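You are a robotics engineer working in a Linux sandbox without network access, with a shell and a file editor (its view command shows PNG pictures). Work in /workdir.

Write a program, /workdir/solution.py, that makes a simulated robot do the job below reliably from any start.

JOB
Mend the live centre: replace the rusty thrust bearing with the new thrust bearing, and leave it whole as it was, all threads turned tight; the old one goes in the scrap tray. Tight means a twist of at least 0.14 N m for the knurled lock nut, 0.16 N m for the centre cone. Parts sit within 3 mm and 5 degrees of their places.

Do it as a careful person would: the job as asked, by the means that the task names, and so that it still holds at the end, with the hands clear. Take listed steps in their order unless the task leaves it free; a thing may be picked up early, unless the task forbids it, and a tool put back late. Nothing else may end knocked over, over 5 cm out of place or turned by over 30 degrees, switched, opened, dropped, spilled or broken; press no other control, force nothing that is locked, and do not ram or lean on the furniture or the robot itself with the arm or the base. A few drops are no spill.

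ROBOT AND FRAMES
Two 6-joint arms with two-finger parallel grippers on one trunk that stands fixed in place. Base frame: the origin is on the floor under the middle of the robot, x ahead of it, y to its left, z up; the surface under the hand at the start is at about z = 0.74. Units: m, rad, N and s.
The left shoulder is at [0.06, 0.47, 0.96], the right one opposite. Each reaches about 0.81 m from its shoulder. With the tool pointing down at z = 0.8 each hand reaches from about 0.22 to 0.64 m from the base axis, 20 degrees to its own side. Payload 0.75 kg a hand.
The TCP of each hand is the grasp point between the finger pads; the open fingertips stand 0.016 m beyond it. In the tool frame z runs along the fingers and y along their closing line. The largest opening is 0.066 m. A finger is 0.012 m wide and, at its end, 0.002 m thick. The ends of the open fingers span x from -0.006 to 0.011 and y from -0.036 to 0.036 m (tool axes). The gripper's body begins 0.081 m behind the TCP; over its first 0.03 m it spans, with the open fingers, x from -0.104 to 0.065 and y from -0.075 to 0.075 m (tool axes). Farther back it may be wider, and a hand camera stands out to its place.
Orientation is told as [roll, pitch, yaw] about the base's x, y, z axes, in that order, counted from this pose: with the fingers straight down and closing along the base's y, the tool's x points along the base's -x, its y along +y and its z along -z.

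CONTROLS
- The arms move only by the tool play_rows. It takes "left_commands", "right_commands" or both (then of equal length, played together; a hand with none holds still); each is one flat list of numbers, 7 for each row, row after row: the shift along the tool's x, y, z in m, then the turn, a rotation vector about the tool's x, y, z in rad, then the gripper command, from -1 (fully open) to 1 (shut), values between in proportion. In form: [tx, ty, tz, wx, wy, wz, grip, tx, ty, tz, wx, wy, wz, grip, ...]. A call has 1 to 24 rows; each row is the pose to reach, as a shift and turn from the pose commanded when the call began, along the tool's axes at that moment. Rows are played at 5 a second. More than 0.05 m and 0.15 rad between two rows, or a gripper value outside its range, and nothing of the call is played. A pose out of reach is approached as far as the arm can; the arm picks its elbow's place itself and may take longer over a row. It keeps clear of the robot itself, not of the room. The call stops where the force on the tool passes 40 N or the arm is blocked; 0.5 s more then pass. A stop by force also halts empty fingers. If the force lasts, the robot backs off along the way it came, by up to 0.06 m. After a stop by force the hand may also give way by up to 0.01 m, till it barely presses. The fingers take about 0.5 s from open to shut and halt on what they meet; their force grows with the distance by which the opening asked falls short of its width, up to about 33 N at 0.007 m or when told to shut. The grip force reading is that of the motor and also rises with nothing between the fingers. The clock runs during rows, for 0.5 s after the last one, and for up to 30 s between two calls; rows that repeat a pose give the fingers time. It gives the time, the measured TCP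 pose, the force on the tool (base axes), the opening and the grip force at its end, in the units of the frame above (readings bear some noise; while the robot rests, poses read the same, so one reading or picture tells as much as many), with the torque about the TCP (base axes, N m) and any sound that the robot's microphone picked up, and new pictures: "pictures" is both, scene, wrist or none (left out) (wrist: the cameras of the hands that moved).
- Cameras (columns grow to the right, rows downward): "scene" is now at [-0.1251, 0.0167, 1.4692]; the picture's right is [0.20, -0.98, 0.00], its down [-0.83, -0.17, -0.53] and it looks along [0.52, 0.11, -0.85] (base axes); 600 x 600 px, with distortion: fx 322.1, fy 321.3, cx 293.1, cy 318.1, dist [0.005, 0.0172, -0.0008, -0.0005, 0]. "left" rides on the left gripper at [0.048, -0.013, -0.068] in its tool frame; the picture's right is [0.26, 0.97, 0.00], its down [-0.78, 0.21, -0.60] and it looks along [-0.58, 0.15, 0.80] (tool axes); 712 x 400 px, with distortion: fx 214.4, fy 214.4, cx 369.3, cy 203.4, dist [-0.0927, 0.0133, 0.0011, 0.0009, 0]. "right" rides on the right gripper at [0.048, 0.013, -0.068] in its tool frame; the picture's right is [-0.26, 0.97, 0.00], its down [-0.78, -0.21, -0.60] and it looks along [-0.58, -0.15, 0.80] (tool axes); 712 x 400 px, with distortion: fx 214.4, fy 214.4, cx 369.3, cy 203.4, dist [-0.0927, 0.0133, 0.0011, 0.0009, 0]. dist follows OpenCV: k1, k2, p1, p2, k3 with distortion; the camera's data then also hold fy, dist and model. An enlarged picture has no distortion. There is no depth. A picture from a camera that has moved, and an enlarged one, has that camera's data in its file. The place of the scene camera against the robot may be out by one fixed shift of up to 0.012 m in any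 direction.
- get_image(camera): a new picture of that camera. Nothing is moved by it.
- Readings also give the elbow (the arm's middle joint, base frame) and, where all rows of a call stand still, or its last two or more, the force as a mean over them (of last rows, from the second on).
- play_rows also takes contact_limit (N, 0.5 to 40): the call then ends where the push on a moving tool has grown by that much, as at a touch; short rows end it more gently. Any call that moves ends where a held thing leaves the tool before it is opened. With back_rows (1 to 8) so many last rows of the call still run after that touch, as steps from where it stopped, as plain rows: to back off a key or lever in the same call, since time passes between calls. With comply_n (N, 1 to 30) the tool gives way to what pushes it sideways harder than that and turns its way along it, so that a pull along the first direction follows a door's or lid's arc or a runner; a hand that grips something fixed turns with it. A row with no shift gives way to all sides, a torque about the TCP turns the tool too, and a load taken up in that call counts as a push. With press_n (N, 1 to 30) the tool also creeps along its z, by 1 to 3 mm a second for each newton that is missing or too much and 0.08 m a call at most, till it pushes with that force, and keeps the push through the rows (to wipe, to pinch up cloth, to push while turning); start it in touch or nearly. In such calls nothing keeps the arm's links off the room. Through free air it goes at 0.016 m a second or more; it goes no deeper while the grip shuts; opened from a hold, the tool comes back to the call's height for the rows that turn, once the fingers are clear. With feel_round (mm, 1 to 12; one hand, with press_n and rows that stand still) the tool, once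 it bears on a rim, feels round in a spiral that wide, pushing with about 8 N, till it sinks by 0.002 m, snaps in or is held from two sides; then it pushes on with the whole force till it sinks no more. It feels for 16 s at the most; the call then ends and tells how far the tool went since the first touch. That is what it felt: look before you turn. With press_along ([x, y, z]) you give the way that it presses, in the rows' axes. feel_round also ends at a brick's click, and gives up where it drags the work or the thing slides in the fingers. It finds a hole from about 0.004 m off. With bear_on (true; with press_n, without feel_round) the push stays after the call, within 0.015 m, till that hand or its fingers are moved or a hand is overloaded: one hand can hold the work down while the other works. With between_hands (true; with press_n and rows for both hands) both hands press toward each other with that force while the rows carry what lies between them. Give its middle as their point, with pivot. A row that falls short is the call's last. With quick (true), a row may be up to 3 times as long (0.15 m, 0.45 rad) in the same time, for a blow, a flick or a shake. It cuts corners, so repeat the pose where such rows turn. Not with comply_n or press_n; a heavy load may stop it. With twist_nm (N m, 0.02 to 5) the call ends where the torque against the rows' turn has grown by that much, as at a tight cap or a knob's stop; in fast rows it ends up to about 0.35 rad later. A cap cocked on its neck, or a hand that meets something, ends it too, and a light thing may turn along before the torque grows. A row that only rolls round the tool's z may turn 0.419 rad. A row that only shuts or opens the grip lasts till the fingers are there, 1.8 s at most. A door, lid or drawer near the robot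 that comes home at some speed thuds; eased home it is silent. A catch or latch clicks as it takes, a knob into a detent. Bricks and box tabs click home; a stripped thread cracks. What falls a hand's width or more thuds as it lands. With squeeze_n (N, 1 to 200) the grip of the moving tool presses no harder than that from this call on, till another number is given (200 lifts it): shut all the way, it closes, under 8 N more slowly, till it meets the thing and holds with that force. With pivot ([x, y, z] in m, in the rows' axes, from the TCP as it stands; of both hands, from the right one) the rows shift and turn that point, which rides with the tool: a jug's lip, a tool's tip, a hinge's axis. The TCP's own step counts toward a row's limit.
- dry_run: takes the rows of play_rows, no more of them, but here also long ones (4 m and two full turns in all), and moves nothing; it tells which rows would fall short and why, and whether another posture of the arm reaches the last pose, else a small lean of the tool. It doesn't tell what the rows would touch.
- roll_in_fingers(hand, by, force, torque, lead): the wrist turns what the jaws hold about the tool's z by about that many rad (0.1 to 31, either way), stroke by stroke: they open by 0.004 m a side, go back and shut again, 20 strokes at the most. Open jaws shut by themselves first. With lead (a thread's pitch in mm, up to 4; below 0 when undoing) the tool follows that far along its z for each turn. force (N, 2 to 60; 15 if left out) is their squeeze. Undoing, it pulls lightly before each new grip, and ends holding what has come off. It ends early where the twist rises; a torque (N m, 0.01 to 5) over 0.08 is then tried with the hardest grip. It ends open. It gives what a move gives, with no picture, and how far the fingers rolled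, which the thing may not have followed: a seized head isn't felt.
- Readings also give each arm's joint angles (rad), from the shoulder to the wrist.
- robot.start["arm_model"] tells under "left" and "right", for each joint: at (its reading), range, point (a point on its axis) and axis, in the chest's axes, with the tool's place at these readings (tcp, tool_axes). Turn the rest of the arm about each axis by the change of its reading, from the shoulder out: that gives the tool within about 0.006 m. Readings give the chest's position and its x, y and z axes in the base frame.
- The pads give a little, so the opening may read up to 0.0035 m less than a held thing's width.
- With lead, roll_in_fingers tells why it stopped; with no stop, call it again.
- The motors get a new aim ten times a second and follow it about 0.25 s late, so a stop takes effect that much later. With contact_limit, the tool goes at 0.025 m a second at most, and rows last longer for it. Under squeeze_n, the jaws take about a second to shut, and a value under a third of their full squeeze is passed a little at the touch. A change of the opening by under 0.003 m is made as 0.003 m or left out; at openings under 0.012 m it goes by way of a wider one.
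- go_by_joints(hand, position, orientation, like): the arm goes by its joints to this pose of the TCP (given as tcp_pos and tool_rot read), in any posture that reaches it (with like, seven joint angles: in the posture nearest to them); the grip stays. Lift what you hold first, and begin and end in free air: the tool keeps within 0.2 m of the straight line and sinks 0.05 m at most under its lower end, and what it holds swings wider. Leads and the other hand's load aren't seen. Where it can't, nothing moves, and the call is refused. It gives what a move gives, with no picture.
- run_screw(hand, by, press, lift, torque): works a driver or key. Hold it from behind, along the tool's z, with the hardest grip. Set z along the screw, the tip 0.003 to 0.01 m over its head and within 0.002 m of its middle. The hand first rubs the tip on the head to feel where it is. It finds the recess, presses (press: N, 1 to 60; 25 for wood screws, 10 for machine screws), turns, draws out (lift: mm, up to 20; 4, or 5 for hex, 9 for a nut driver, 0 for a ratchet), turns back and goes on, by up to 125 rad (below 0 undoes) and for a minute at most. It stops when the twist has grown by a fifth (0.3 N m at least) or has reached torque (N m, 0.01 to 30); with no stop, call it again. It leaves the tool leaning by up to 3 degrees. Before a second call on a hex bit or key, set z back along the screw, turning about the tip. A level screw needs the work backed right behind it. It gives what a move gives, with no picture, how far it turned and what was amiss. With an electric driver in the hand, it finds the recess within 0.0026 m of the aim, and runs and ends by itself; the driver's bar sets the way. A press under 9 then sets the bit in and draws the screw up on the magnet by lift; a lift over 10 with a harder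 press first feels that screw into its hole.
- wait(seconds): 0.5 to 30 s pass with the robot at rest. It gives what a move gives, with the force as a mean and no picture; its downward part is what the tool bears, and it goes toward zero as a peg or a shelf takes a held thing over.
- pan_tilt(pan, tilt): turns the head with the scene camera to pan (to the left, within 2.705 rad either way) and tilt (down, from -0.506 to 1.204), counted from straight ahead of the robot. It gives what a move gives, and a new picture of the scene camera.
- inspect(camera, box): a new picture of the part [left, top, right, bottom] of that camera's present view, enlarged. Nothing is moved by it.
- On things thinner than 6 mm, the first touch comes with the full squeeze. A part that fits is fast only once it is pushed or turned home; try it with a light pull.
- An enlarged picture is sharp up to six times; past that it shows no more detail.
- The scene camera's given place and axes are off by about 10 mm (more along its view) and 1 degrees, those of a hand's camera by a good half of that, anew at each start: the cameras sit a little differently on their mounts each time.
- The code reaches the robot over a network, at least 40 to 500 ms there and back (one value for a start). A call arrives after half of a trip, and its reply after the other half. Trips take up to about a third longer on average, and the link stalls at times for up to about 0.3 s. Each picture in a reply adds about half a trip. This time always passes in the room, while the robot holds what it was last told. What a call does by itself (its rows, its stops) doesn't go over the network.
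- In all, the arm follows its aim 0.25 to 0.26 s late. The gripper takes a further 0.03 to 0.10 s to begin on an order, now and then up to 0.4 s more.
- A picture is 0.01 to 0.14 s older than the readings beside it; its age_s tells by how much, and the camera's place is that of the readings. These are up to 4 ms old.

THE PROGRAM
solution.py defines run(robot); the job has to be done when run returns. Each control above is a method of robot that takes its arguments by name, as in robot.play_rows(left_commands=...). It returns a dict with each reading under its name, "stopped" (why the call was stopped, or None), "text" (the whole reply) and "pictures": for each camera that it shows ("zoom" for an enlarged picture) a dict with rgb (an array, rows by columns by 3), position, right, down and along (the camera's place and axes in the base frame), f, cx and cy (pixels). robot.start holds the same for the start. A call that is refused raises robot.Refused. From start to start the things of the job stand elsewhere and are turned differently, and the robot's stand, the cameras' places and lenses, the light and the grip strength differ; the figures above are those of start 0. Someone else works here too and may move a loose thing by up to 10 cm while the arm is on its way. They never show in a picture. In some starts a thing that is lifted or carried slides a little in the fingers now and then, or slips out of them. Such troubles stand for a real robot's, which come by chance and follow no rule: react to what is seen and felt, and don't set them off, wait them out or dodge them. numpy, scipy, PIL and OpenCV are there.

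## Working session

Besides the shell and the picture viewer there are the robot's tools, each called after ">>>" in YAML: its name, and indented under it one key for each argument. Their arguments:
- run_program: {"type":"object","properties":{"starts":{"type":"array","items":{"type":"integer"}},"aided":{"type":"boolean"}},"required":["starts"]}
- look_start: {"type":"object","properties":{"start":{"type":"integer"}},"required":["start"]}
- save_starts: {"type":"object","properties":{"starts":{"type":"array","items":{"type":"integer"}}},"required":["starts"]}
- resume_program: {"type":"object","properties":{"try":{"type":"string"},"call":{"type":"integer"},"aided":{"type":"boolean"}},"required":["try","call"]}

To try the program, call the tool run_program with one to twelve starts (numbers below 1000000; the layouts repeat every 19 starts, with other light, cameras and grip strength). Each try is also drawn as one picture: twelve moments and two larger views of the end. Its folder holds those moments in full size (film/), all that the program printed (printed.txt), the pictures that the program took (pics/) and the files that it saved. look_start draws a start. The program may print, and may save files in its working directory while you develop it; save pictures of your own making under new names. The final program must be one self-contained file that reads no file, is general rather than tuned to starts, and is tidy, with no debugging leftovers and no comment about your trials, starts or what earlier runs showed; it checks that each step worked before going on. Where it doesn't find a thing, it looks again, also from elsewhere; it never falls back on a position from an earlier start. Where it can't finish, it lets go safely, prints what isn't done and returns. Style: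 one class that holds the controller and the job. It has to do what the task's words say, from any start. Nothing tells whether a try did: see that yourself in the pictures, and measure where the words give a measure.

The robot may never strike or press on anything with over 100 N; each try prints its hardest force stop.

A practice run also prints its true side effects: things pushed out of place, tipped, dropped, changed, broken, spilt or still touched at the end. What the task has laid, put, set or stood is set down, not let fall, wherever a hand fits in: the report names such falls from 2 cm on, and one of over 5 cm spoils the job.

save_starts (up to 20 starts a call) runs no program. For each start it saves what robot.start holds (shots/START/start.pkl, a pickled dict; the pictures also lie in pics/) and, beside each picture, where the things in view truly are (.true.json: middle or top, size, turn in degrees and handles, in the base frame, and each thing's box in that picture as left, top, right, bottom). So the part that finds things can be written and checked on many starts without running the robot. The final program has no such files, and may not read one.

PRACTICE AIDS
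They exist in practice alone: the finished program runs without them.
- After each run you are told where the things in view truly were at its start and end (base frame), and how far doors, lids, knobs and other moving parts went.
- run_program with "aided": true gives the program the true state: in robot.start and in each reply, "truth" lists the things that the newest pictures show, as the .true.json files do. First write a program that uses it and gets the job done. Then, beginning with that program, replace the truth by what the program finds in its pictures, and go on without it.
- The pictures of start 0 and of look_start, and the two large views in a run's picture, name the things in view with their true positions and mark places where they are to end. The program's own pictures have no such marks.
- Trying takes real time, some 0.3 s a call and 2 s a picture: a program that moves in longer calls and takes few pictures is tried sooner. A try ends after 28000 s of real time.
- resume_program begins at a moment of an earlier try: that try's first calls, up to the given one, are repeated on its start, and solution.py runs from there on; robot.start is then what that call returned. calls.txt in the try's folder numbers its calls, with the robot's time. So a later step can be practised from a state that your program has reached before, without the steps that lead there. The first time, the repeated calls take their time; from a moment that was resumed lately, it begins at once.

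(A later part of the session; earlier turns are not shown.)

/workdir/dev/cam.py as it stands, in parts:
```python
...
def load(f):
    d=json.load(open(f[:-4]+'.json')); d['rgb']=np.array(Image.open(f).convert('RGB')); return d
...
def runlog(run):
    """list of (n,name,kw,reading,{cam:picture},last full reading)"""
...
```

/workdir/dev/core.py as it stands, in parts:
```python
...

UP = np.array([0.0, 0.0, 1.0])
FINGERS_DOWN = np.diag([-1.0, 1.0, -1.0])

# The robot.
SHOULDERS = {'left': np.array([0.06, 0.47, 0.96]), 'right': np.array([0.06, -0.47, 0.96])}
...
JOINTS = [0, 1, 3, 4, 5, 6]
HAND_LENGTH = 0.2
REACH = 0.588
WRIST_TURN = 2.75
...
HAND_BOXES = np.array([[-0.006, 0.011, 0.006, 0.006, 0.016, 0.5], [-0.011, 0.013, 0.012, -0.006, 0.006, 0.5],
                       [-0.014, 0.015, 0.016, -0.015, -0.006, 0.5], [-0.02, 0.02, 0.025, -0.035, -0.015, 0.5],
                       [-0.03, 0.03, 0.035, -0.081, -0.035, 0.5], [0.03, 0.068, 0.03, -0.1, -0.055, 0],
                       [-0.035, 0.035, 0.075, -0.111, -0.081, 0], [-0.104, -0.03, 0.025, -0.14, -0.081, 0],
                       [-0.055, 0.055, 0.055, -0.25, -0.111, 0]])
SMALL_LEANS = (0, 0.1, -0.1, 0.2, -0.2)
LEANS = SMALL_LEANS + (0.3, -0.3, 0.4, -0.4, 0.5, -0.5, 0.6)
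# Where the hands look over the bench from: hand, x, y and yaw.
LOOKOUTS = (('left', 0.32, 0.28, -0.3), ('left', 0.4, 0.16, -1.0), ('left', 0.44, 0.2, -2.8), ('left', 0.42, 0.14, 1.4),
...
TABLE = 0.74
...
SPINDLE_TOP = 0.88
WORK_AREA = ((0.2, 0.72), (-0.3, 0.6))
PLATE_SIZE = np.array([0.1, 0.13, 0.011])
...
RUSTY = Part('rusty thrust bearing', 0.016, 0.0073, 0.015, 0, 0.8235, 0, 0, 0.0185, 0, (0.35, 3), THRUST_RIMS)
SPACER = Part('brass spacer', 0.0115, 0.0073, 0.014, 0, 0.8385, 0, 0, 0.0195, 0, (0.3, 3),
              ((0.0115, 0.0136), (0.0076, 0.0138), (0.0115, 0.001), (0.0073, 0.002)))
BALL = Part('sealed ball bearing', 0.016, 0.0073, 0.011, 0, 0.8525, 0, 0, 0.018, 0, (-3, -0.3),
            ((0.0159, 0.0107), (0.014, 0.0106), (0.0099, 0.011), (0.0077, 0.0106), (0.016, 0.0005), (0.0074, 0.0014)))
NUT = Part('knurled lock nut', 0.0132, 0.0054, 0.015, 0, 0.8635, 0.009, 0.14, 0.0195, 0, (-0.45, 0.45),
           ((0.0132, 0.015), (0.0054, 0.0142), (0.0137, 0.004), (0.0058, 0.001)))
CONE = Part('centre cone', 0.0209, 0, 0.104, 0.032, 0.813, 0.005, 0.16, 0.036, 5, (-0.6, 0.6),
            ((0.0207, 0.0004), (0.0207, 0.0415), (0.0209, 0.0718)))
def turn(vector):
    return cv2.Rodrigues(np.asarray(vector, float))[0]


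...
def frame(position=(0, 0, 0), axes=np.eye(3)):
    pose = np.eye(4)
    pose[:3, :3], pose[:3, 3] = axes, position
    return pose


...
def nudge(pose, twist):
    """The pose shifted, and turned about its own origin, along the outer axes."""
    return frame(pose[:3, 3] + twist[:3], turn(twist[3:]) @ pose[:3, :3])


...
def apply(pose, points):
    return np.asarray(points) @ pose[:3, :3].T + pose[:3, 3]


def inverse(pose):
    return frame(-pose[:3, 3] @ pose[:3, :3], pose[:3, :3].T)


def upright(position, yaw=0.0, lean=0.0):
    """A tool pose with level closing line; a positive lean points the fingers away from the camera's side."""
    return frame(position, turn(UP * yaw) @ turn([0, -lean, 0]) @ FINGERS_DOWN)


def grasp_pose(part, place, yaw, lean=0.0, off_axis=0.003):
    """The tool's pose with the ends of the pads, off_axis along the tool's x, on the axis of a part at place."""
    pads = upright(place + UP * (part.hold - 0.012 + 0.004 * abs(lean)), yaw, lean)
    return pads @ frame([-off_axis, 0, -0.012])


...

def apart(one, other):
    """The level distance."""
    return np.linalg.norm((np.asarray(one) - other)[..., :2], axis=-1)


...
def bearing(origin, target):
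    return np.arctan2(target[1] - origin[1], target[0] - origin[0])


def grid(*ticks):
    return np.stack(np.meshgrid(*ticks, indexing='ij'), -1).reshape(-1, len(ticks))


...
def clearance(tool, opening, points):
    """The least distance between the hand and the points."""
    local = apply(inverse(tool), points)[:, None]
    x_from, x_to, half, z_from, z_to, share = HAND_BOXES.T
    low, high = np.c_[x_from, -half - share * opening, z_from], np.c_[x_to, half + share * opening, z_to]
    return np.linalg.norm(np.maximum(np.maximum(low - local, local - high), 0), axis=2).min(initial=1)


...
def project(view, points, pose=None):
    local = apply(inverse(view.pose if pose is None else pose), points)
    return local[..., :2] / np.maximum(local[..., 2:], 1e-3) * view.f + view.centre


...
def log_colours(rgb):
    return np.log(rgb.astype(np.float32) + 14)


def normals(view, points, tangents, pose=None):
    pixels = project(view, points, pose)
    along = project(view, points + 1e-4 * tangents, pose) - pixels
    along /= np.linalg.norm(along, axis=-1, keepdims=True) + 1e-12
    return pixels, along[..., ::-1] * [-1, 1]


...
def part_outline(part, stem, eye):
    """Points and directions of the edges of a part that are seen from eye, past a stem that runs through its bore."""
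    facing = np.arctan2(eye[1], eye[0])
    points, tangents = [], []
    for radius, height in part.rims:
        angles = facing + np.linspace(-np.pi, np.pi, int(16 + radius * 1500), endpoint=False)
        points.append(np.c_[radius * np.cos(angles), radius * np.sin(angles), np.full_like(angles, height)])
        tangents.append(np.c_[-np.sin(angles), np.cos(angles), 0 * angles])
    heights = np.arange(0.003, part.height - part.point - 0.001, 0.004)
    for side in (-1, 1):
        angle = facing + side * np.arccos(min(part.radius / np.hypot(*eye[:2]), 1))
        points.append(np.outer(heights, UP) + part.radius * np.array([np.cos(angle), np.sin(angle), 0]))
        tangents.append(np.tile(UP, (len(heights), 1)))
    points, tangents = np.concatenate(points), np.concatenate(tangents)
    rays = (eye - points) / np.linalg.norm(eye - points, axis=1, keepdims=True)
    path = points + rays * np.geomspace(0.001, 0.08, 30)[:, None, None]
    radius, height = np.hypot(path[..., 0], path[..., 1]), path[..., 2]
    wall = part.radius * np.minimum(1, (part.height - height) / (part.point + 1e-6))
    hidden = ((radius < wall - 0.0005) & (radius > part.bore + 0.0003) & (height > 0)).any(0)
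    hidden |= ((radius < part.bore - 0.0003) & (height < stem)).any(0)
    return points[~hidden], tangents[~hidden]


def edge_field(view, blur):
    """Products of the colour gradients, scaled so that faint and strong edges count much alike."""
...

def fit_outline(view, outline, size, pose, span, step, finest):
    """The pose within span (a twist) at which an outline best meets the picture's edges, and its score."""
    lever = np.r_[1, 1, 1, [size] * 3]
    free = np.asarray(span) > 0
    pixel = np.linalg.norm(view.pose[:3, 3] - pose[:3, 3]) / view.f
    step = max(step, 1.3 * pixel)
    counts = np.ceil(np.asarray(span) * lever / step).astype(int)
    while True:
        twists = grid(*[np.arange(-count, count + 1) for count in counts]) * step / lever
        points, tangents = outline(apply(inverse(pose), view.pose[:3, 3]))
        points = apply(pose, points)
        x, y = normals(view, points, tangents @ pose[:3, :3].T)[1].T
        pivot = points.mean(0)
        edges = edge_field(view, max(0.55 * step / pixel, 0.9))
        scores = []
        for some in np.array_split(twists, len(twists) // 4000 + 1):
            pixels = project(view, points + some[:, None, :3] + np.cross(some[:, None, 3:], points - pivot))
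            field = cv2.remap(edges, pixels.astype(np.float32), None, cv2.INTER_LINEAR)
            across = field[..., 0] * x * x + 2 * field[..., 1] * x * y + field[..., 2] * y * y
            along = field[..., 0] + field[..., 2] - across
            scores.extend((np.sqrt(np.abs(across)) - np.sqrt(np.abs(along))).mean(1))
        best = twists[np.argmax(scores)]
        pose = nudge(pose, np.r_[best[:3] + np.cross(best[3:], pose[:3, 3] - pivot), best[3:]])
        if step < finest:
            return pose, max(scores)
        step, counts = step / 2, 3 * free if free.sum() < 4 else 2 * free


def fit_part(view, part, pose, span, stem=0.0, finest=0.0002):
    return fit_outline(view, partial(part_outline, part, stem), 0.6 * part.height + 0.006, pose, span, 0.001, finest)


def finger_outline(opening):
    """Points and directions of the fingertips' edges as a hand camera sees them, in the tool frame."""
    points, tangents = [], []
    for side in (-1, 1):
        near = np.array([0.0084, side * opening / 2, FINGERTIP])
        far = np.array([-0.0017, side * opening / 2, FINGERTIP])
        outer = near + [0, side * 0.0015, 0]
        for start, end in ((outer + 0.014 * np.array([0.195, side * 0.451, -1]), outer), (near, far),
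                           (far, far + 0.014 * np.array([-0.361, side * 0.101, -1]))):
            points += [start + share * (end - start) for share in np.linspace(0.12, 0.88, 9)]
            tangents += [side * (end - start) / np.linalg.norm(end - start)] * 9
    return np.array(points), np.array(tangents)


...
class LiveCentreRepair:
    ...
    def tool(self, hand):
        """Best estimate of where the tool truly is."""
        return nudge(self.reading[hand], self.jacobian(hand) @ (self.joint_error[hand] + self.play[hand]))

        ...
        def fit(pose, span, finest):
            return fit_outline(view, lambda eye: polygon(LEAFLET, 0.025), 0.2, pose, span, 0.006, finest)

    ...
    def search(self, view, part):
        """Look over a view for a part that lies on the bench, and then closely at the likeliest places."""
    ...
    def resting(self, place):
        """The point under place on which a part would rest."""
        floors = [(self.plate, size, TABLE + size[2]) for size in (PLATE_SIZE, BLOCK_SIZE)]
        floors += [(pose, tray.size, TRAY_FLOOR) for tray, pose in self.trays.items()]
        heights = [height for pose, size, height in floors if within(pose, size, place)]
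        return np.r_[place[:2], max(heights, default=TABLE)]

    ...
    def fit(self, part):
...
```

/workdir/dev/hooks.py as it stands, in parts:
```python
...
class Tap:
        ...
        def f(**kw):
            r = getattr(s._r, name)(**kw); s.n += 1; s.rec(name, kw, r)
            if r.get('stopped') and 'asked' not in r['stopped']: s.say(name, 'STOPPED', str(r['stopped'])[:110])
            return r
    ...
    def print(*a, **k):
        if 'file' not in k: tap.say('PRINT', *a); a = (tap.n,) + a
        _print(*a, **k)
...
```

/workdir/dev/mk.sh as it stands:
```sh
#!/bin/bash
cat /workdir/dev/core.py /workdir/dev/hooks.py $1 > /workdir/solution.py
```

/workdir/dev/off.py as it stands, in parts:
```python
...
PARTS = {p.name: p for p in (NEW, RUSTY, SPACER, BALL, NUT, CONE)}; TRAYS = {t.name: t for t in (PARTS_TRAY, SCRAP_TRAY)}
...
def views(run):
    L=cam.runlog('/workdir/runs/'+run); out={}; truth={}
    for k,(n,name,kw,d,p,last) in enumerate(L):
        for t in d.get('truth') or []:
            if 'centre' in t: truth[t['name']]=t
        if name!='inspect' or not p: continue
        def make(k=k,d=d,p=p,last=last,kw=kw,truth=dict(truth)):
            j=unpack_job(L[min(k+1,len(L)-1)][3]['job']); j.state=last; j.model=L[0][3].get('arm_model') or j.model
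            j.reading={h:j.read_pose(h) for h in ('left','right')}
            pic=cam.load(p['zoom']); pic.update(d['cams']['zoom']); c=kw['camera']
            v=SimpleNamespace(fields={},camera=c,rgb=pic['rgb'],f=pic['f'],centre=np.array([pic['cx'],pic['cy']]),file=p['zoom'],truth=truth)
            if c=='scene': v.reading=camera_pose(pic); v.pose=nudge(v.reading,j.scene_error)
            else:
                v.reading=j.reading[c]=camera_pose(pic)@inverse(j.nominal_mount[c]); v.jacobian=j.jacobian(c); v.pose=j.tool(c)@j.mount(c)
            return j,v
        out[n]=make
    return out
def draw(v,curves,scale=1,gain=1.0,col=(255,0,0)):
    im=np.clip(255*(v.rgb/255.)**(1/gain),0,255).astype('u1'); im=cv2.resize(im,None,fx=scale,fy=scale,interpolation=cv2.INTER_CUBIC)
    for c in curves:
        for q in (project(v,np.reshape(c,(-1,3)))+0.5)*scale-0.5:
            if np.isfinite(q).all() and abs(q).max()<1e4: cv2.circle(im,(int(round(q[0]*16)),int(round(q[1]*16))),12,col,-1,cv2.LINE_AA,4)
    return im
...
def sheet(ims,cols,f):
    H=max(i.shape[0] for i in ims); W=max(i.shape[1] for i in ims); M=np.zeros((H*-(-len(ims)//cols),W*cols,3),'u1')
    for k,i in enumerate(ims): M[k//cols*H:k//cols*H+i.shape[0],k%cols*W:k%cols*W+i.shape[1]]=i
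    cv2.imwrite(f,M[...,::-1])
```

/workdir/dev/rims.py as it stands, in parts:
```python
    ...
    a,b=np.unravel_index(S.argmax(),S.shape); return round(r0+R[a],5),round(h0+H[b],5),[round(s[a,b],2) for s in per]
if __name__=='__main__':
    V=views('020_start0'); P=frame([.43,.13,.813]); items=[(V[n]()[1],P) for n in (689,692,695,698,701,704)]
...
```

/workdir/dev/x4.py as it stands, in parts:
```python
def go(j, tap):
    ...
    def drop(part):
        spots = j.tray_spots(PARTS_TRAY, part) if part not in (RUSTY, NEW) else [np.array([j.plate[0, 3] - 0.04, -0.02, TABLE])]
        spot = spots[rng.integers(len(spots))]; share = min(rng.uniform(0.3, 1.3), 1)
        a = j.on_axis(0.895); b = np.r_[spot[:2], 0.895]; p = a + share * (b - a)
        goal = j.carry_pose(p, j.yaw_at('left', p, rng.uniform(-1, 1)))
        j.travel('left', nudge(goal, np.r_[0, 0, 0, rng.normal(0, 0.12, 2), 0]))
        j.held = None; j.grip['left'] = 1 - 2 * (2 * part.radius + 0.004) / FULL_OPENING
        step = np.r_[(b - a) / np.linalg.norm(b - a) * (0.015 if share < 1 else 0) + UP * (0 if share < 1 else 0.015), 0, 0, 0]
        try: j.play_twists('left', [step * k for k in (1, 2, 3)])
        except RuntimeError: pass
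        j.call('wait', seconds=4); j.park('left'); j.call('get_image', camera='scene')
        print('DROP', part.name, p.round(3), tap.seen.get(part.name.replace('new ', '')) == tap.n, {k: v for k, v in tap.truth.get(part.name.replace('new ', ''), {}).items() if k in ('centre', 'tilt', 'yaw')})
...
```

```bash
cd /workdir; cp dev/core.py dev/core_026.py; cat > /tmp/a.py <<'E'
import sys,re,collections; sys.path.insert(0,'/workdir/dev')
from off import *
L=pickle.load(open('runs/026_start12/log.pkl','rb'))
m=L[0][3]['arm_model']['left']; print(np.array(m['range']).T)
def wrist_joints(hand, tool):
    wrist = apply(tool, -HAND_LENGTH * UP) - SHOULDERS[hand]
    length = np.linalg.norm(wrist)
    droop = np.arccos(min(length / 0.606, 1)) - np.arcsin(wrist[2] / length)
    forearm = turn(UP * bearing((0, 0), wrist)) @ turn([0, droop, 0])
    return Rotation.from_matrix(forearm.T @ tool[:3, :3] @ FINGERS_DOWN @ turn([0, np.pi / 2, 0])).as_euler('XYX') * [1,1,-1]
for n,name,kw,d in L[::40]:
    if 'left_tcp_pos' in d:
        for h in ('left','right'):
            T=frame(d[h+'_tcp_pos'],Rotation.from_euler('xyz', d[h + '_tool_rot']).as_matrix() @ FINGERS_DOWN)
            print(h[0],wrist_joints(h,T).round(2),np.round(d[h+'_joint angles'][4:],2),end='   ')
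        print()
D=sum([pickle.load(open(f'runs/028_start{s}/dry.pkl','rb')) for s in (12,14,3)],[])
J=np.array([wrist_joints(d[0],d[4]) for d in D]); ok=np.array(['every' in d[5] for d in D]); body=np.array(["robot's body" in d[5] for d in D])
other=~ok&~body
good=(abs(J[:,0])<1.4)&(J[:,1]>0.35)&(J[:,1]<2.1)&(abs(J[:,2])<2.65)
print('good',good.sum(),'other among good',(other&good).sum())
for i in np.nonzero(other&good)[0][:12]: print(J[i].round(2),round(D[i][2],2),round(D[i][3],2),D[i][5][22:90])
for xe,zt in ((0.17,0.81),(0.175,0.81),(0.18,0.81),(0.175,0.82),(0.18,0.82)):
    pts=np.r_[grid([xe],np.arange(-0.5,0.75,0.008),np.arange(zt,0.74,-0.01)),grid(np.arange(xe,0,-0.02),np.arange(-0.5,0.75,0.02),[zt])]
    idx=np.nonzero(good&~other)[0]
    g=np.array([clearance(D[i][4],0.05,pts[apart(pts,D[i][1])<0.2]) for i in idx]); y=ok[idx]
    print(xe,zt,'false ok',((g>0.002)&~y).sum(),'false no',((g<=0.002)&y).sum(),len(idx),'min x',min(D[i][1][0] for i in idx[g>0.002]).round(3))
    if xe==0.18 and zt==0.81:
        for k in np.nonzero((g>0.002)&~y)[0][:14]: i=idx[k]; print('   ',D[i][0],D[i][1][:2],J[i].round(2),round(D[i][3],2),g[k].round(3),re.search(r'short by [\d.]+',D[i][5]).group(0))
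print(sorted([(round(d[1][0],3),round(d[3],1),round(d[2],1)) for d,o in zip(D,ok&good) if o])[:14])
E
python3 /tmp/a.py 2>&1 | sed 's/np.float64//g'
```

```text
[[-3.0543 -1.8151  0.      0.0349 -3.0543 -1.8326 -3.0543]
 [ 3.0543  1.2217  0.      3.1067  3.0543  2.1991  3.0543]]
l [-0.    1.63  0.69] [0.   1.62 0.69]   r [ 0.    1.78 -1.07] [0.   1.77 1.07]   
l [-0.    1.3   0.55] [0.   1.29 0.55]   r [0.02 1.63 0.03] [ 0.02  1.62 -0.04]   
l [-0.02  1.21  2.76] [0.02 1.2  2.75]   r [0.02 1.64 0.03] [ 0.02  1.62 -0.04]   
l [-0.01  1.15  2.74] [0.01 1.14 2.74]   r [0.02 1.64 0.03] [ 0.02  1.62 -0.04]   
l [-0.02  1.66 -0.04] [ 0.02  1.65 -0.04]   r [-0.02  1.66  0.04] [-0.02  1.65 -0.04]   
l [-0.01  1.67 -0.04] [ 0.01  1.66 -0.04]   r [-0.05  1.21 -0.03] [-0.05  1.2   0.03]   
l [-0.01  1.67 -0.04] [ 0.01  1.66 -0.04]   r [-0.05  0.94 -0.01] [-0.05  0.94  0.01]   
l [-0.01  1.67 -0.04] [ 0.01  1.66 -0.04]   r [-0.05  0.94 -0.01] [-0.05  0.92  0.01]   
good 1693 other among good 106
[-0.33  1.07 -2.06] -1.76 0.31 hort: row 2, 3 (row 2: joint 6 at its end (1 is at the shoulder); sh
[ 0.98  0.43 -1.44] -2.48 -0.48 hort: row 2, 3 (row 2: joint 6 at its end (1 is at the shoulder); sh
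[0.03 0.79 2.56] 2.53 0.03 short: row 2, 3 (row 2: joint 6 at its end (1 is at the shoulder); s
[-0.3   1.2  -2.35] -2.08 0.35 hort: row 2, 3 (row 2: joint 6 at its end (1 is at the shoulder); sh
[ 1.19  0.49 -0.7 ] -2.16 -0.47 hort: row 2, 3 (row 2: joint 6 at its end (1 is at the shoulder); sh
[ 0.61  1.03 -1.42] -1.93 -0.53 hort: row 2, 3 (row 2: joint 6 at its end (1 is at the shoulder); sh
[ 1.    0.64 -1.05] -2.15 -0.56 hort: row 2, 3 (row 2: joint 6 at its end (1 is at the shoulder); sh
[-0.2   0.48 -2.25] -2.0 0.11 hort: row 2, 3 (row 2: joint 6 at its end (1 is at the shoulder); sh
[ 0.51  0.83 -1.68] -2.15 -0.41 hort: row 2, 3 (row 2: joint 6 at its end (1 is at the shoulder); sh
[ 1.36  0.79 -0.24] -2.11 -0.77 hort: row 2, 3 (row 2: joint 6 at its end (1 is at the shoulder); sh
[-0.69  1.38 -2.38] -1.78 0.79 hort: row 2, 3 (row 2: joint 6 at its end (1 is at the shoulder); sh
[-0.27  1.03 -2.19] -1.94 0.26 hort: row 2, 3 (row 2: joint 6 at its end (1 is at the shoulder); sh
0.17 0.81 false ok 34 false no 44 1587 min x 0.182
0.175 0.81 false ok 10 false no 68 1587 min x 0.188
0.18 0.81 false ok 4 false no 117 1587 min x 0.196
    left [0.2215 0.5714] [ 0.06  0.39 -0.36] -0.06 0.006 short by 0.004
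    left [0.2504 0.0993] [ 0.18  1.25 -0.38] -0.38 0.006 short by 0.009
    right [ 0.2428 -0.2527] [1.39 0.45 2.48] 0.49 0.003 short by 0.008
    right [ 0.244  -0.3417] [ 1.25  0.48 -0.47] -0.46 0.004 short by 0.016
0.175 0.82 false ok 4 false no 94 1587 min x 0.188
0.18 0.82 false ok 0 false no 137 1587 min x 0.196
[((0.158), -0.4, -0.3), ((0.17), -0.8, 0.4), ((0.175), -0.8, 0.9), ((0.175), -0.2, -0.6), ((0.188), -0.6, -1.3), ((0.188), -0.5, 1.1), ((0.191), -0.5, 1.5), ((0.195), -0.9, 1.7), ((0.196), -0.8, -1.0), ((0.197), 0.5, 1.7), ((0.199), -0.7, 1.2), ((0.199), -0.6, -0.8), ((0.199), 0.6, -1.9), ((0.2), -0.7, 1.1)]
```

```bash
cd /workdir; cat > /tmp/ed.py <<'E'
p='/workdir/dev/core.py'; s=open(p).read()
def rep(a,b,n=1):
    global s
    assert s.count(a)==n,(s.count(a),a)
    s=s.replace(a,b)
def between(a,b,new):
    global s
    i=s.index(a); k=s.index(b,i); s=s[:i]+new+s[k:]
def done(): open(p,'w').write(s)
E
cat > /tmp/e1.py <<'E'
exec(open('/tmp/ed.py').read())
rep("""UP = np.array([0.0, 0.0, 1.0])
""","""UP = np.array([0.0, 0.0, 1.0])
NO_TILT = np.zeros(3)
""")
rep("""HAND_LENGTH = 0.2
""","""ARM_LENGTH = 0.606
HAND_LENGTH = 0.2
""")
rep("""SMALL_LEANS = (0, 0.1, -0.1, 0.2, -0.2)
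LEANS = SMALL_LEANS + (0.3, -0.3, 0.4, -0.4, 0.5, -0.5, 0.6)
""","""DECK_EDGE = np.array([0.175, 0, 0.815])
SMALL_LEANS = (0, 0.1, -0.1, 0.2, -0.2)
LEANS = np.arange(-10, 11) / 10
""")
rep("WORK_AREA = ((0.2, 0.72), (-0.3, 0.6))","WORK_AREA = ((0.2, 0.72), (-0.3, 0.62))")
between("def grasp_pose(","def apart(",'''def middle_height(part, tilt):
    """How high a part's middle is over its lowest point when it is tilted by this rotation vector."""
    angle = np.linalg.norm(tilt)
    return part.radius * np.sin(angle) + part.height / 2 * abs(np.cos(angle))


def lying(part, place, tilt):
    """The pose of a tilted part that rests at the height of place, with its middle over it."""
    return frame(place + UP * middle_height(part, tilt), turn(tilt)) @ frame(-UP * part.height / 2)


def place_and_tilt(part, pose):
    """The reverse of lying; a ring is taken to be alike on both faces."""
    axis = pose[:3, 2] * (-1 if part.bore and pose[2, 2] < 0 else 1)
    tilt = turn(UP * bearing((0, 0), axis)) @ [0, np.arccos(np.clip(axis[2], -1, 1)), 0]
    return apply(pose, UP * part.height / 2) - UP * middle_height(part, tilt), tilt


def likely_tilts(part):
    """The ways in which a fallen part may lie: upright, on its side or, if a ring, propped on an edge."""
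    kinds = [(0.45, 8, 2 * np.pi), (np.pi / 2, 8, np.pi)] if part.bore else [(np.pi / 2, 30, 2 * np.pi)]
    return [NO_TILT] + [turn(UP * arc * index / count) @ [0, angle, 0] for angle, count, arc in kinds for index in range(count)]


def grasp_pose(part, place, yaw, lean=0.0, off_axis=0.003, tilt=NO_TILT):
    """The tool's pose with the ends of the pads, off_axis along the tool's x, on the axis of a part at place."""
    height = middle_height(part, tilt) if tilt.any() else part.hold - 0.012
    return upright(place + UP * (height + 0.004 * abs(lean)), yaw, lean) @ frame([-off_axis, 0, -0.012])


def righting_lean(part, tilt, yaw, lean):
    """The tool's lean at which a tilted part, gripped with this yaw and lean, stands upright."""
    lean = lean + tilt @ turn(UP * yaw)[:, 1]
    return (lean + np.pi / 2) % np.pi - np.pi / 2 if part.bore else lean


def stretch(hand, tool):
    """The distance from the shoulder to the wrist."""
    return np.linalg.norm(apply(tool, -HAND_LENGTH * UP) - SHOULDERS[hand])


def wrist_joints(hand, tool):
    """The roll of the forearm, the bend of the wrist and its turn (anticlockwise from above) at a pose."""
    wrist, length = apply(tool, -HAND_LENGTH * UP) - SHOULDERS[hand], stretch(hand, tool)
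    droop = np.arccos(min(length / ARM_LENGTH, 1)) - np.arcsin(wrist[2] / length)
    forearm = turn(UP * bearing((0, 0), wrist)) @ turn([0, droop, 0])
    bent = forearm.T @ tool[:3, :3] @ FINGERS_DOWN @ turn([0, np.pi / 2, 0])
    return np.arctan2(bent[1, 0], -bent[2, 0]), np.arccos(bent[0, 0]), -np.arctan2(bent[0, 1], bent[0, 2])


''')
rep('''    """The least distance between the hand and the points."""
    local = apply(inverse(tool), points)[:, None]
    x_from, x_to, half, z_from, z_to, share = HAND_BOXES.T
    low, high = np.c_[x_from, -half - share * opening, z_from], np.c_[x_to, half + share * opening, z_to]
    return np.linalg.norm(np.maximum(np.maximum(low - local, local - high), 0), axis=2).min(initial=1)
''','''    """The least distance between the hand and the points, or between its body and the table."""
    local = apply(inverse(tool), points)[:, None]
    x_from, x_to, half, z_from, z_to, share = HAND_BOXES.T
    low, high = np.c_[x_from, -half - share * opening, z_from], np.c_[x_to, half + share * opening, z_to]
    table = apply(tool, np.r_[np.c_[x_from, 0 * half, z_to][4:], high[4:]])[:, 2].min() - TABLE - 0.005
    return np.linalg.norm(np.maximum(np.maximum(low - local, local - high), 0), axis=2).min(initial=table)
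''')
rep('''        tangents.append(np.tile(UP, (len(heights), 1)))
''','''        tangents.append(np.tile(UP, (len(heights), 1)))
        if part.point and abs(slant := part.radius / part.point * (part.height - eye[2]) / np.hypot(*eye[:2])) < 1:
            angle = facing + side * np.arccos(slant)
            flank = np.array([part.radius * np.cos(angle), part.radius * np.sin(angle), -part.point])
            points.append(UP * part.height + np.outer(np.linspace(0.1, 0.9, 10), flank))
            tangents.append(np.tile(flank / np.linalg.norm(flank), (10, 1)))
''')
rep('''def finger_outline(opening):''','''def fit_fallen(view, part, place, span):
    """The pose and score of a part that rests within span of place, and may be tilted."""
    fits = [fit_part(view, part, lying(part, place, tilt), [*span, 0, 0, 0], finest=0.0006) for tilt in likely_tilts(part)]
    tilted = []
    for pose, _ in sorted(fits[1:], key=lambda fit: -fit[1])[:3]:
        local = SimpleNamespace(**dict(vars(view), pose=inverse(pose) @ view.pose))
        found, score = fit_part(local, part, np.eye(4), [0.002] * 3 + [0.003 / (0.6 * part.height + 0.006)] * 2 + [0], finest=0.0003)
        tilted.append((pose @ found, score))
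    pose, score = max(tilted, key=lambda fit: fit[1])
    return (pose, score) if score > fits[0][1] + 0.04 and abs(pose[2, 2]) < 0.99 else fits[0]


def finger_outline(opening):''')
done()
E
python3 /tmp/e1.py; cat > dev/t1.py <<'E'
import sys,time; sys.path.insert(0,'/workdir/dev')
from off import *
from multiprocessing import Pool
def coarse(j,view,part):
    out=[]
    for tile in grid(*[np.arange(low, high, 0.06) for low, high in WORK_AREA], [TABLE]):
        px=project(view,tile[None])[0]
        if not (-20<px[0]<view.rgb.shape[1]+20 and -20<px[1]<view.rgb.shape[0]+20): continue
        pose,score=max((fit_part(view, part, lying(part,j.resting(tile),t), [0.031, 0.031, 0, 0, 0, 0], finest=1) for t in likely_tilts(part)),key=lambda f:f[1])
        place,tilt=place_and_tilt(part,pose)
        hidden = j.leaflet is not None and (np.abs(apply(inverse(j.leaflet), place) - [1, 0, 0]) < [1, 0.25, 1]).all()
        if not hidden: out.append((score,place,tilt))
    return sorted(out,key=lambda c:-c[0])
def one(run):
    cv2.setNumThreads(1)
    V=views(run); ks=sorted(V); res=[]
    L=cam.runlog('/workdir/runs/'+run)
    last=max(n for n,name,*_ in L if name=='get_image')
    big=[k for k in ks if k>last and V[k]()[1].f<700]
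    for k in big:
        j,v=V[k](); T=V[ks[-1]]()[1].truth
        L0=[t for t in L[0][3]['truth'] if t['name']=='centre cone'][0]; off=(j.plate[:3,3]-L0['centre'])*[1,1,0]
        for part in (CONE,NUT,BALL,SPACER,RUSTY):
            c=np.array(T[part.name]['centre'])+off
            if c[2]<0.7 or c[2]>0.8: continue
            taken=[j.plate[:3,3]]+[np.array(T[p.name.replace('new ','')]['centre'])+off for p in PARTS.values() if p is not part]
            t0=time.time(); C=[x for x in coarse(j,v,part) if apart(taken,x[1]).min()>0.022 and (part is CONE or apart(taken[-1],x[1])>0.06)]
            rank=[i for i,x in enumerate(C) if apart(x[1],c)<0.012]
            false=[x[0] for x in C if apart(x[1],c)>0.03][:1]
            res.append((run,k,v.camera,part.name,T[part.name]['tilt'],rank[0] if rank else -1,C[rank[0]][0] if rank else 0,np.degrees(np.linalg.norm(C[rank[0]][2])) if rank else 0,false[0],time.time()-t0))
    return res
if __name__=='__main__':
    R=sum(Pool(11).map(one,[f'029_start{s}' for s in (0,1,2,3,4,5,8,9,11,13,15)]),[])
    pickle.dump(R,open('/tmp/R.pkl','wb'))
    import itertools
    for key,g in itertools.groupby(sorted(R,key=lambda r:(r[3],r[0],r[1])),key=lambda r:(r[3],r[0])):
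        g=list(g); print(key[0][:12].ljust(12),key[1][9:].ljust(2),'%3d'%g[0][4],' | '.join('%2d %.2f/%.2f %2d'%(r[5],r[6],r[8],r[7]) for r in g))
    print(np.mean([r[9] for r in R if r[3]==CONE.name]),np.mean([r[9] for r in R if r[3]!=CONE.name]))
E
nproc; OMP_NUM_THREADS=1 OPENBLAS_NUM_THREADS=1 timeout 570 python3 dev/t1.py
```

```text
2
```

```bash
cd /workdir; pkill -f t1.py; cat > /tmp/a.py <<'E'
import sys; sys.path.insert(0,'/workdir/dev')
from t1 import *
import cProfile,pstats
V=views('029_start1'); ks=sorted(V)
print([(k,V[k]()[1].camera,int(V[k]()[1].f)) for k in ks[-32:] if V[k]()[1].f<700])
k=[k for k in ks[-40:] if V[k]()[1].f<700 and V[k]()[1].camera=='scene'][0]
j,v=V[k]()
pr=cProfile.Profile(); pr.enable(); C=coarse(j,v,NUT); pr.disable()
pstats.Stats(pr).sort_stats('tottime').print_stats(6)
for c in C[:8]: print(c)
E
OMP_NUM_THREADS=1 timeout 500 python3 /tmp/a.py | grep -v '^$' | cut -c1-200
```

```text
[(148, 'left', 367), (150, 'left', 369), (155, 'left', 513), (166, 'left', 490), (168, 'left', 497), (170, 'left', 349), (172, 'left', 349), (174, 'left', 347), (176, 'left', 352), (181, 'left', 597),
         2532939 function calls (2523147 primitive calls) in 19.864 seconds
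   Ordered by: internal time
   List reduced from 151 to 6 due to restriction <6>
   ncalls  tottime  percall  cumtime  percall filename:lineno(function)
     2448    5.174    0.002   19.118    0.008 /workdir/dev/core.py:307(fit_outline)
     7488    3.194    0.000    5.717    0.001 /workdir/dev/core.py:235(project)
    22464    2.457    0.000    2.462    0.000 /workdir/dev/core.py:113(apply)
     2448    1.461    0.001    1.461    0.001 {remap}
     2448    0.801    0.000    2.097    0.001 /workdir/dev/core.py:266(part_outline)
(np.float64(0.39679787462408866), array([ 0.3779, -0.0192,  0.74  ]), array([-1.5708,  0.    ,  0.    ]))
(np.float64(0.39351574770429043), array([0.5222, 0.4422, 0.744 ]), array([-1.1107,  1.1107,  0.    ]))
(np.float64(0.38151361562725195), array([ 0.3528, -0.0205,  0.744 ]), array([-1.5708,  0.    ,  0.    ]))
(np.float64(0.37061749272663197), array([0.5267, 0.4456, 0.74  ]), array([-1.1107,  1.1107,  0.    ]))
(np.float64(0.36818792189086785), array([0.3481, 0.0876, 0.744 ]), array([-1.5708,  0.    ,  0.    ]))
(np.float64(0.35483073685273814), array([0.3405, 0.0866, 0.744 ]), array([-1.5708,  0.    ,  0.    ]))
(np.float64(0.35187471395583564), array([0.4493, 0.2884, 0.74  ]), array([-0.3182, -0.3182,  0.    ]))
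(np.float64(0.3174491930618977), array([0.5257, 0.1964, 0.74  ]), array([-1.4512, -0.6011,  0.    ]))
```

```bash
cd /workdir; cat > /tmp/e2.py <<'E'
exec(open('/tmp/ed.py').read())
between("def fit_outline(","def fit_fallen(",'''def fit_outline(view, outline, size, pose, span, step, finest, all_round=False):
    """The pose within span (a twist) at which an outline best meets the picture's edges, and its score.

    With all_round, edges that run only one way, like those of a tray's wall, count for little.
    """
    lever = np.r_[1, 1, 1, [size] * 3]
    free = np.asarray(span) > 0
    pixel = np.linalg.norm(view.pose[:3, 3] - pose[:3, 3]) / view.f
    step = max(step, 1.3 * pixel)
    counts = np.ceil(np.asarray(span) * lever / step).astype(int)
    while True:
        twists = grid(*[np.arange(-count, count + 1) for count in counts]) * step / lever
        points, tangents = outline(apply(inverse(pose), view.pose[:3, 3]))
        points = apply(pose, points)
        x, y = np.float32(normals(view, points, tangents @ pose[:3, :3].T)[1].T)
        ways = np.c_[x * x - y * y, 2 * x * y]
        pivot, units = points.mean(0), np.eye(3)[:, None]
        moves = np.float32(np.r_[units + 0 * points, np.cross(units, points - pivot)] @ view.pose[:3, :3]).transpose(2, 0, 1)
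        local = np.float32(apply(inverse(view.pose), points)).T[:, None]
        edges = edge_field(view, max(0.55 * step / pixel, 0.9))
        scores = []
        for some in np.array_split(np.float32(twists), len(twists) // 1000 + 1):
            moved = local + some @ moves
            pixels = moved[:2] / np.maximum(moved[2], 1e-3) * np.float32(view.f) + np.float32(view.centre)[:, None, None]
            field = cv2.remap(edges, *pixels, cv2.INTER_LINEAR)
            across = field[..., 0] * (x * x) + field[..., 1] * (2 * x * y) + field[..., 2] * (y * y)
            support = np.sqrt(np.abs(across)) - np.sqrt(np.abs(field[..., 0] + field[..., 2] - across))
            scores.extend(support.mean(1) - all_round * np.linalg.norm(support @ (ways - ways.mean(0)), axis=1) / len(x))
        best = twists[np.argmax(scores)]
        pose = nudge(pose, np.r_[best[:3] + np.cross(best[3:], pose[:3, 3] - pivot), best[3:]])
        if step < finest:
            return pose, float(max(scores))
        step, counts = step / 2, 3 * free if free.sum() < 4 else 2 * free


def fit_part(view, part, pose, span, stem=0.0, finest=0.0002, all_round=False):
    outline = partial(part_outline, part, stem)
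    return fit_outline(view, outline, 0.6 * part.height + 0.006, pose, span, 0.001, finest, all_round)


''')
done()
E
python3 /tmp/e2.py; sed -i 's/finest=1) for t in likely_tilts(part))/finest=1,all_round=AR) for t in likely_tilts(part) if not 0<np.linalg.norm(t)<1)/; s/^def coarse/AR=1.0\ndef coarse/' dev/t1.py;  OMP_NUM_THREADS=1 timeout 500 python3 /tmp/a.py | grep -v '^$' | cut -c1-200 | tail -18
```

```text
         1462310 function calls (1457126 primitive calls) in 4.855 seconds
   Ordered by: internal time
   List reduced from 151 to 6 due to restriction <6>
   ncalls  tottime  percall  cumtime  percall filename:lineno(function)
     1296    1.138    0.001    4.426    0.003 /workdir/dev/core.py:307(fit_outline)
     1487    0.718    0.000    0.718    0.000 {remap}
     1296    0.413    0.000    1.105    0.001 /workdir/dev/core.py:266(part_outline)
    18864    0.163    0.000    0.163    0.000 {method 'reduce' of 'numpy.ufunc' objects}
(0.34596410393714905, array([0.5267, 0.4431, 0.74  ]), array([-1.1107,  1.1107,  0.    ]))
(0.34109291434288025, array([0.5222, 0.4422, 0.744 ]), array([-1.1107,  1.1107,  0.    ]))
(0.2957914173603058, array([0.4025, 0.3577, 0.744 ]), array([-0.6011,  1.4512,  0.    ]))
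(0.261902391910553, array([0.5298, 0.3525, 0.74  ]), array([-1.1107,  1.1107,  0.    ]))
(0.256440669298172, array([0.4517, 0.2907, 0.74  ]), array([0., 0., 0.]))
(0.2537543475627899, array([0.4074, 0.36  , 0.744 ]), array([-1.1107,  1.1107,  0.    ]))
(0.24769486486911774, array([0.5266, 0.3503, 0.744 ]), array([-1.1107,  1.1107,  0.    ]))
(0.23137789964675903, array([0.4554, 0.191 , 0.78  ]), array([0., 0., 0.]))
```

```bash
cd /workdir; python3 - <<'E'
p='dev/t1.py'; s=open(p).read()
s=s.replace("big=[k for k in ks if k>last and V[k]()[1].f<700]","big=[k for k in ks if k>last and V[k]()[1].f<700]; big=[k for k in big if V[k]()[1].camera=='scene'][:1]+[k for k in big if V[k]()[1].camera=='left' and V[k]()[1].f<260][0:3:2]")
s=s.replace("Pool(11)","Pool(2)")
open(p,'w').write(s)
E
OMP_NUM_THREADS=1 OPENBLAS_NUM_THREADS=1 timeout 1500 python3 dev/t1.py > /tmp/t1.txt 2>&1; cat /tmp/t1.txt
```

```text
brass spacer 0    0  0 0.36/0.22  0 |  0 0.49/0.26  0 |  0 0.40/0.27  0
brass spacer 1   90  0 0.46/0.27 90 |  0 0.30/0.26 90 |  4 0.21/0.23  0
brass spacer 11 180  0 0.38/0.26  0 |  0 0.38/0.35  0 | -1 0.00/0.26  0
brass spacer 13  90 -1 0.00/0.27  0 | -1 0.00/0.26  0 | -1 0.00/0.32  0
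brass spacer 15   0  0 0.46/0.27  0 |  0 0.44/0.25  0 |  0 0.35/0.27  0
brass spacer 2    0  0 0.41/0.22  0 | -1 0.00/0.34  0 |  0 0.47/0.25  0
brass spacer 4    0  0 0.43/0.23  0 |  1 0.34/0.34  0 | -1 0.00/0.28  0
brass spacer 5   90  0 0.44/0.26 90 | 14 0.20/0.26  0 |  0 0.27/0.22  0
brass spacer 8    0 -1 0.00/0.22  0 | -1 0.00/0.31  0 | -1 0.00/0.22  0
brass spacer 9    0  0 0.43/0.26  0 |  0 0.49/0.29  0 |  0 0.29/0.24  0
centre cone  0   97  0 0.34/0.28 89 |  0 0.29/0.22 89 | -1 0.00/0.19  0
centre cone  1  109  1 0.22/0.22 90 | -1 0.00/0.18  0 | -1 0.00/0.17  0
centre cone  11  90  2 0.17/0.18 89 | -1 0.00/0.22  0 | -1 0.00/0.19  0
centre cone  13  90  0 0.28/0.23 89 |  0 0.25/0.24 89 |  9 0.14/0.23 89
centre cone  15  90 -1 0.00/0.27  0 | 62 0.06/0.19 90 | -1 0.00/0.19  0
centre cone  2   90  0 0.23/0.19 90 | -1 0.00/0.25  0 |  1 0.21/0.25 90
centre cone  3    0 -1 0.00/0.21  0 | -1 0.00/0.23  0 | -1 0.00/0.19  0
centre cone  5   90  1 0.24/0.26 90 |  0 0.22/0.21 90 |  0 0.23/0.20 89
centre cone  8   90  2 0.17/0.20 90 | -1 0.00/0.17  0 |  0 0.20/0.19 90
centre cone  9   90  5 0.14/0.23 89 | -1 0.00/0.19  0 |  0 0.31/0.21 89
knurled lock 0    0  0 0.44/0.24  0 | -1 0.00/0.30  0 |  0 0.52/0.33  0
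knurled lock 1   90  0 0.26/0.23 90 | -1 0.00/0.25  0 | -1 0.00/0.31  0
knurled lock 11   0  0 0.37/0.28  0 |  0 0.39/0.37  0 | -1 0.00/0.34  0
knurled lock 13   0  0 0.44/0.24  0 |  0 0.40/0.35  0 |  0 0.38/0.35  0
knurled lock 15   0  0 0.55/0.28  0 |  0 0.42/0.29  0 |  0 0.51/0.27  0
knurled lock 3    0 -1 0.00/0.36  0 | -1 0.00/0.33  0 |  2 0.32/0.33  0
knurled lock 4   90  0 0.31/0.24 90 |  1 0.31/0.36 90 | -1 0.00/0.23  0
knurled lock 5    0  0 0.54/0.27  0 |  0 0.41/0.28  0 |  0 0.47/0.23  0
knurled lock 8    0 -1 0.00/0.21  0 | -1 0.00/0.32  0 | -1 0.00/0.30  0
knurled lock 9    0 -1 0.00/0.28  0 | -1 0.00/0.26  0 | -1 0.00/0.34  0
rusty thrust 0  180  0 0.45/0.24  0 |  0 0.42/0.26  0 |  0 0.35/0.29  0
rusty thrust 1    0  0 0.36/0.28  0 |  0 0.34/0.28  0 |  8 0.19/0.29  0
rusty thrust 11 180  0 0.50/0.32  0 |  0 0.50/0.34  0 |  0 0.54/0.36  0
rusty thrust 13   0  0 0.39/0.29  0 |  0 0.37/0.36  0 | -1 0.00/0.32  0
rusty thrust 15 180  0 0.43/0.31  0 |  0 0.36/0.28  0 | -1 0.00/0.27  0
rusty thrust 2   90  0 0.42/0.30 90 |  7 0.24/0.34 90 | 11 0.17/0.26 90
rusty thrust 3    0  0 0.51/0.31  0 |  0 0.56/0.27  0 |  1 0.33/0.33  0
rusty thrust 5    0  0 0.43/0.30  0 |  0 0.37/0.30  0 | -1 0.00/0.27  0
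rusty thrust 8    0  0 0.53/0.27  0 |  0 0.53/0.37  0 |  0 0.47/0.27  0
rusty thrust 9   90  0 0.36/0.27 90 |  0 0.33/0.29 90 | 52 0.08/0.31 90
sealed ball  0    0  0 0.36/0.35  0 |  0 0.31/0.28  0 |  0 0.42/0.36  0
sealed ball  1    0  0 0.36/0.35  0 | -1 0.00/0.36  0 |  0 0.50/0.38  0
sealed ball  11  36 14 0.18/0.36 90 | -1 0.00/0.44  0 | 12 0.19/0.41  0
sealed ball  13  22 -1 0.00/0.30  0 |  0 0.45/0.44  0 | 11 0.21/0.42  0
sealed ball  15  35 14 0.16/0.41 90 | 23 0.17/0.38 90 | 13 0.17/0.32  0
sealed ball  2    0  0 0.37/0.27  0 |  2 0.35/0.43  0 |  0 0.40/0.31  0
sealed ball  3  180 -1 0.00/0.31  0 | -1 0.00/0.33  0 | -1 0.00/0.38  0
sealed ball  4    0  0 0.39/0.31  0 | -1 0.00/0.29  0 |  0 0.47/0.31  0
sealed ball  5   90  1 0.40/0.40 90 | 11 0.28/0.39 90 | -1 0.00/0.29  0
sealed ball  8    0  0 0.35/0.31  0 | -1 0.00/0.36  0 |  0 0.58/0.34  0
sealed ball  9  180  6 0.30/0.40  0 |  0 0.38/0.28  0 |  3 0.30/0.41  0
11.716617544492086 2.392807479796371
```

```bash
cd /workdir; cat > /tmp/a.py <<'E'
import sys; sys.path.insert(0,'/workdir/dev')
from t1 import *
ims=[]
for s in (1,11,15,9):
    run=f'029_start{s}'; V=views(run); ks=sorted(V); L=cam.runlog('/workdir/runs/'+run)
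    last=max(n for n,name,*_ in L if name=='get_image')
    k=[k for k in ks if k>last and V[k]()[1].f<700 and V[k]()[1].camera=='scene'][0]; j,v=V[k]()
    k0=[k for k in ks[:40] if V[k]()[1].f<700 and V[k]()[1].camera=='scene'][-1]; j0,v0=V[k0]()
    ys,xs=np.mgrid[:600,:600]; m=np.float32((np.dstack([xs,ys])-v.centre)/v.f*v0.f+v0.centre)
    ref=cv2.remap(v0.rgb,m,None,cv2.INTER_CUBIC,borderMode=cv2.BORDER_REPLICATE)
    d=cv2.GaussianBlur(log_colours(v.rgb)-log_colours(ref),(0,0),1.0); d-=np.median(d,axis=(0,1))
    D=np.repeat(np.clip(np.abs(d).max(2)*600,0,255).astype('u1')[...,None],3,2)
    C=coarse(j,v,BALL)[:8]
    im=draw(v,[c[1]+UP*0.005 for c in C],scale=1.5)
    ims+= [im[330:720,60:840],cv2.resize(D,None,fx=1.5,fy=1.5)[330:720,60:840]]
sheet(ims,2,'/tmp/a.png')
E
python3 /tmp/a.py
```

```text
(no output)
```

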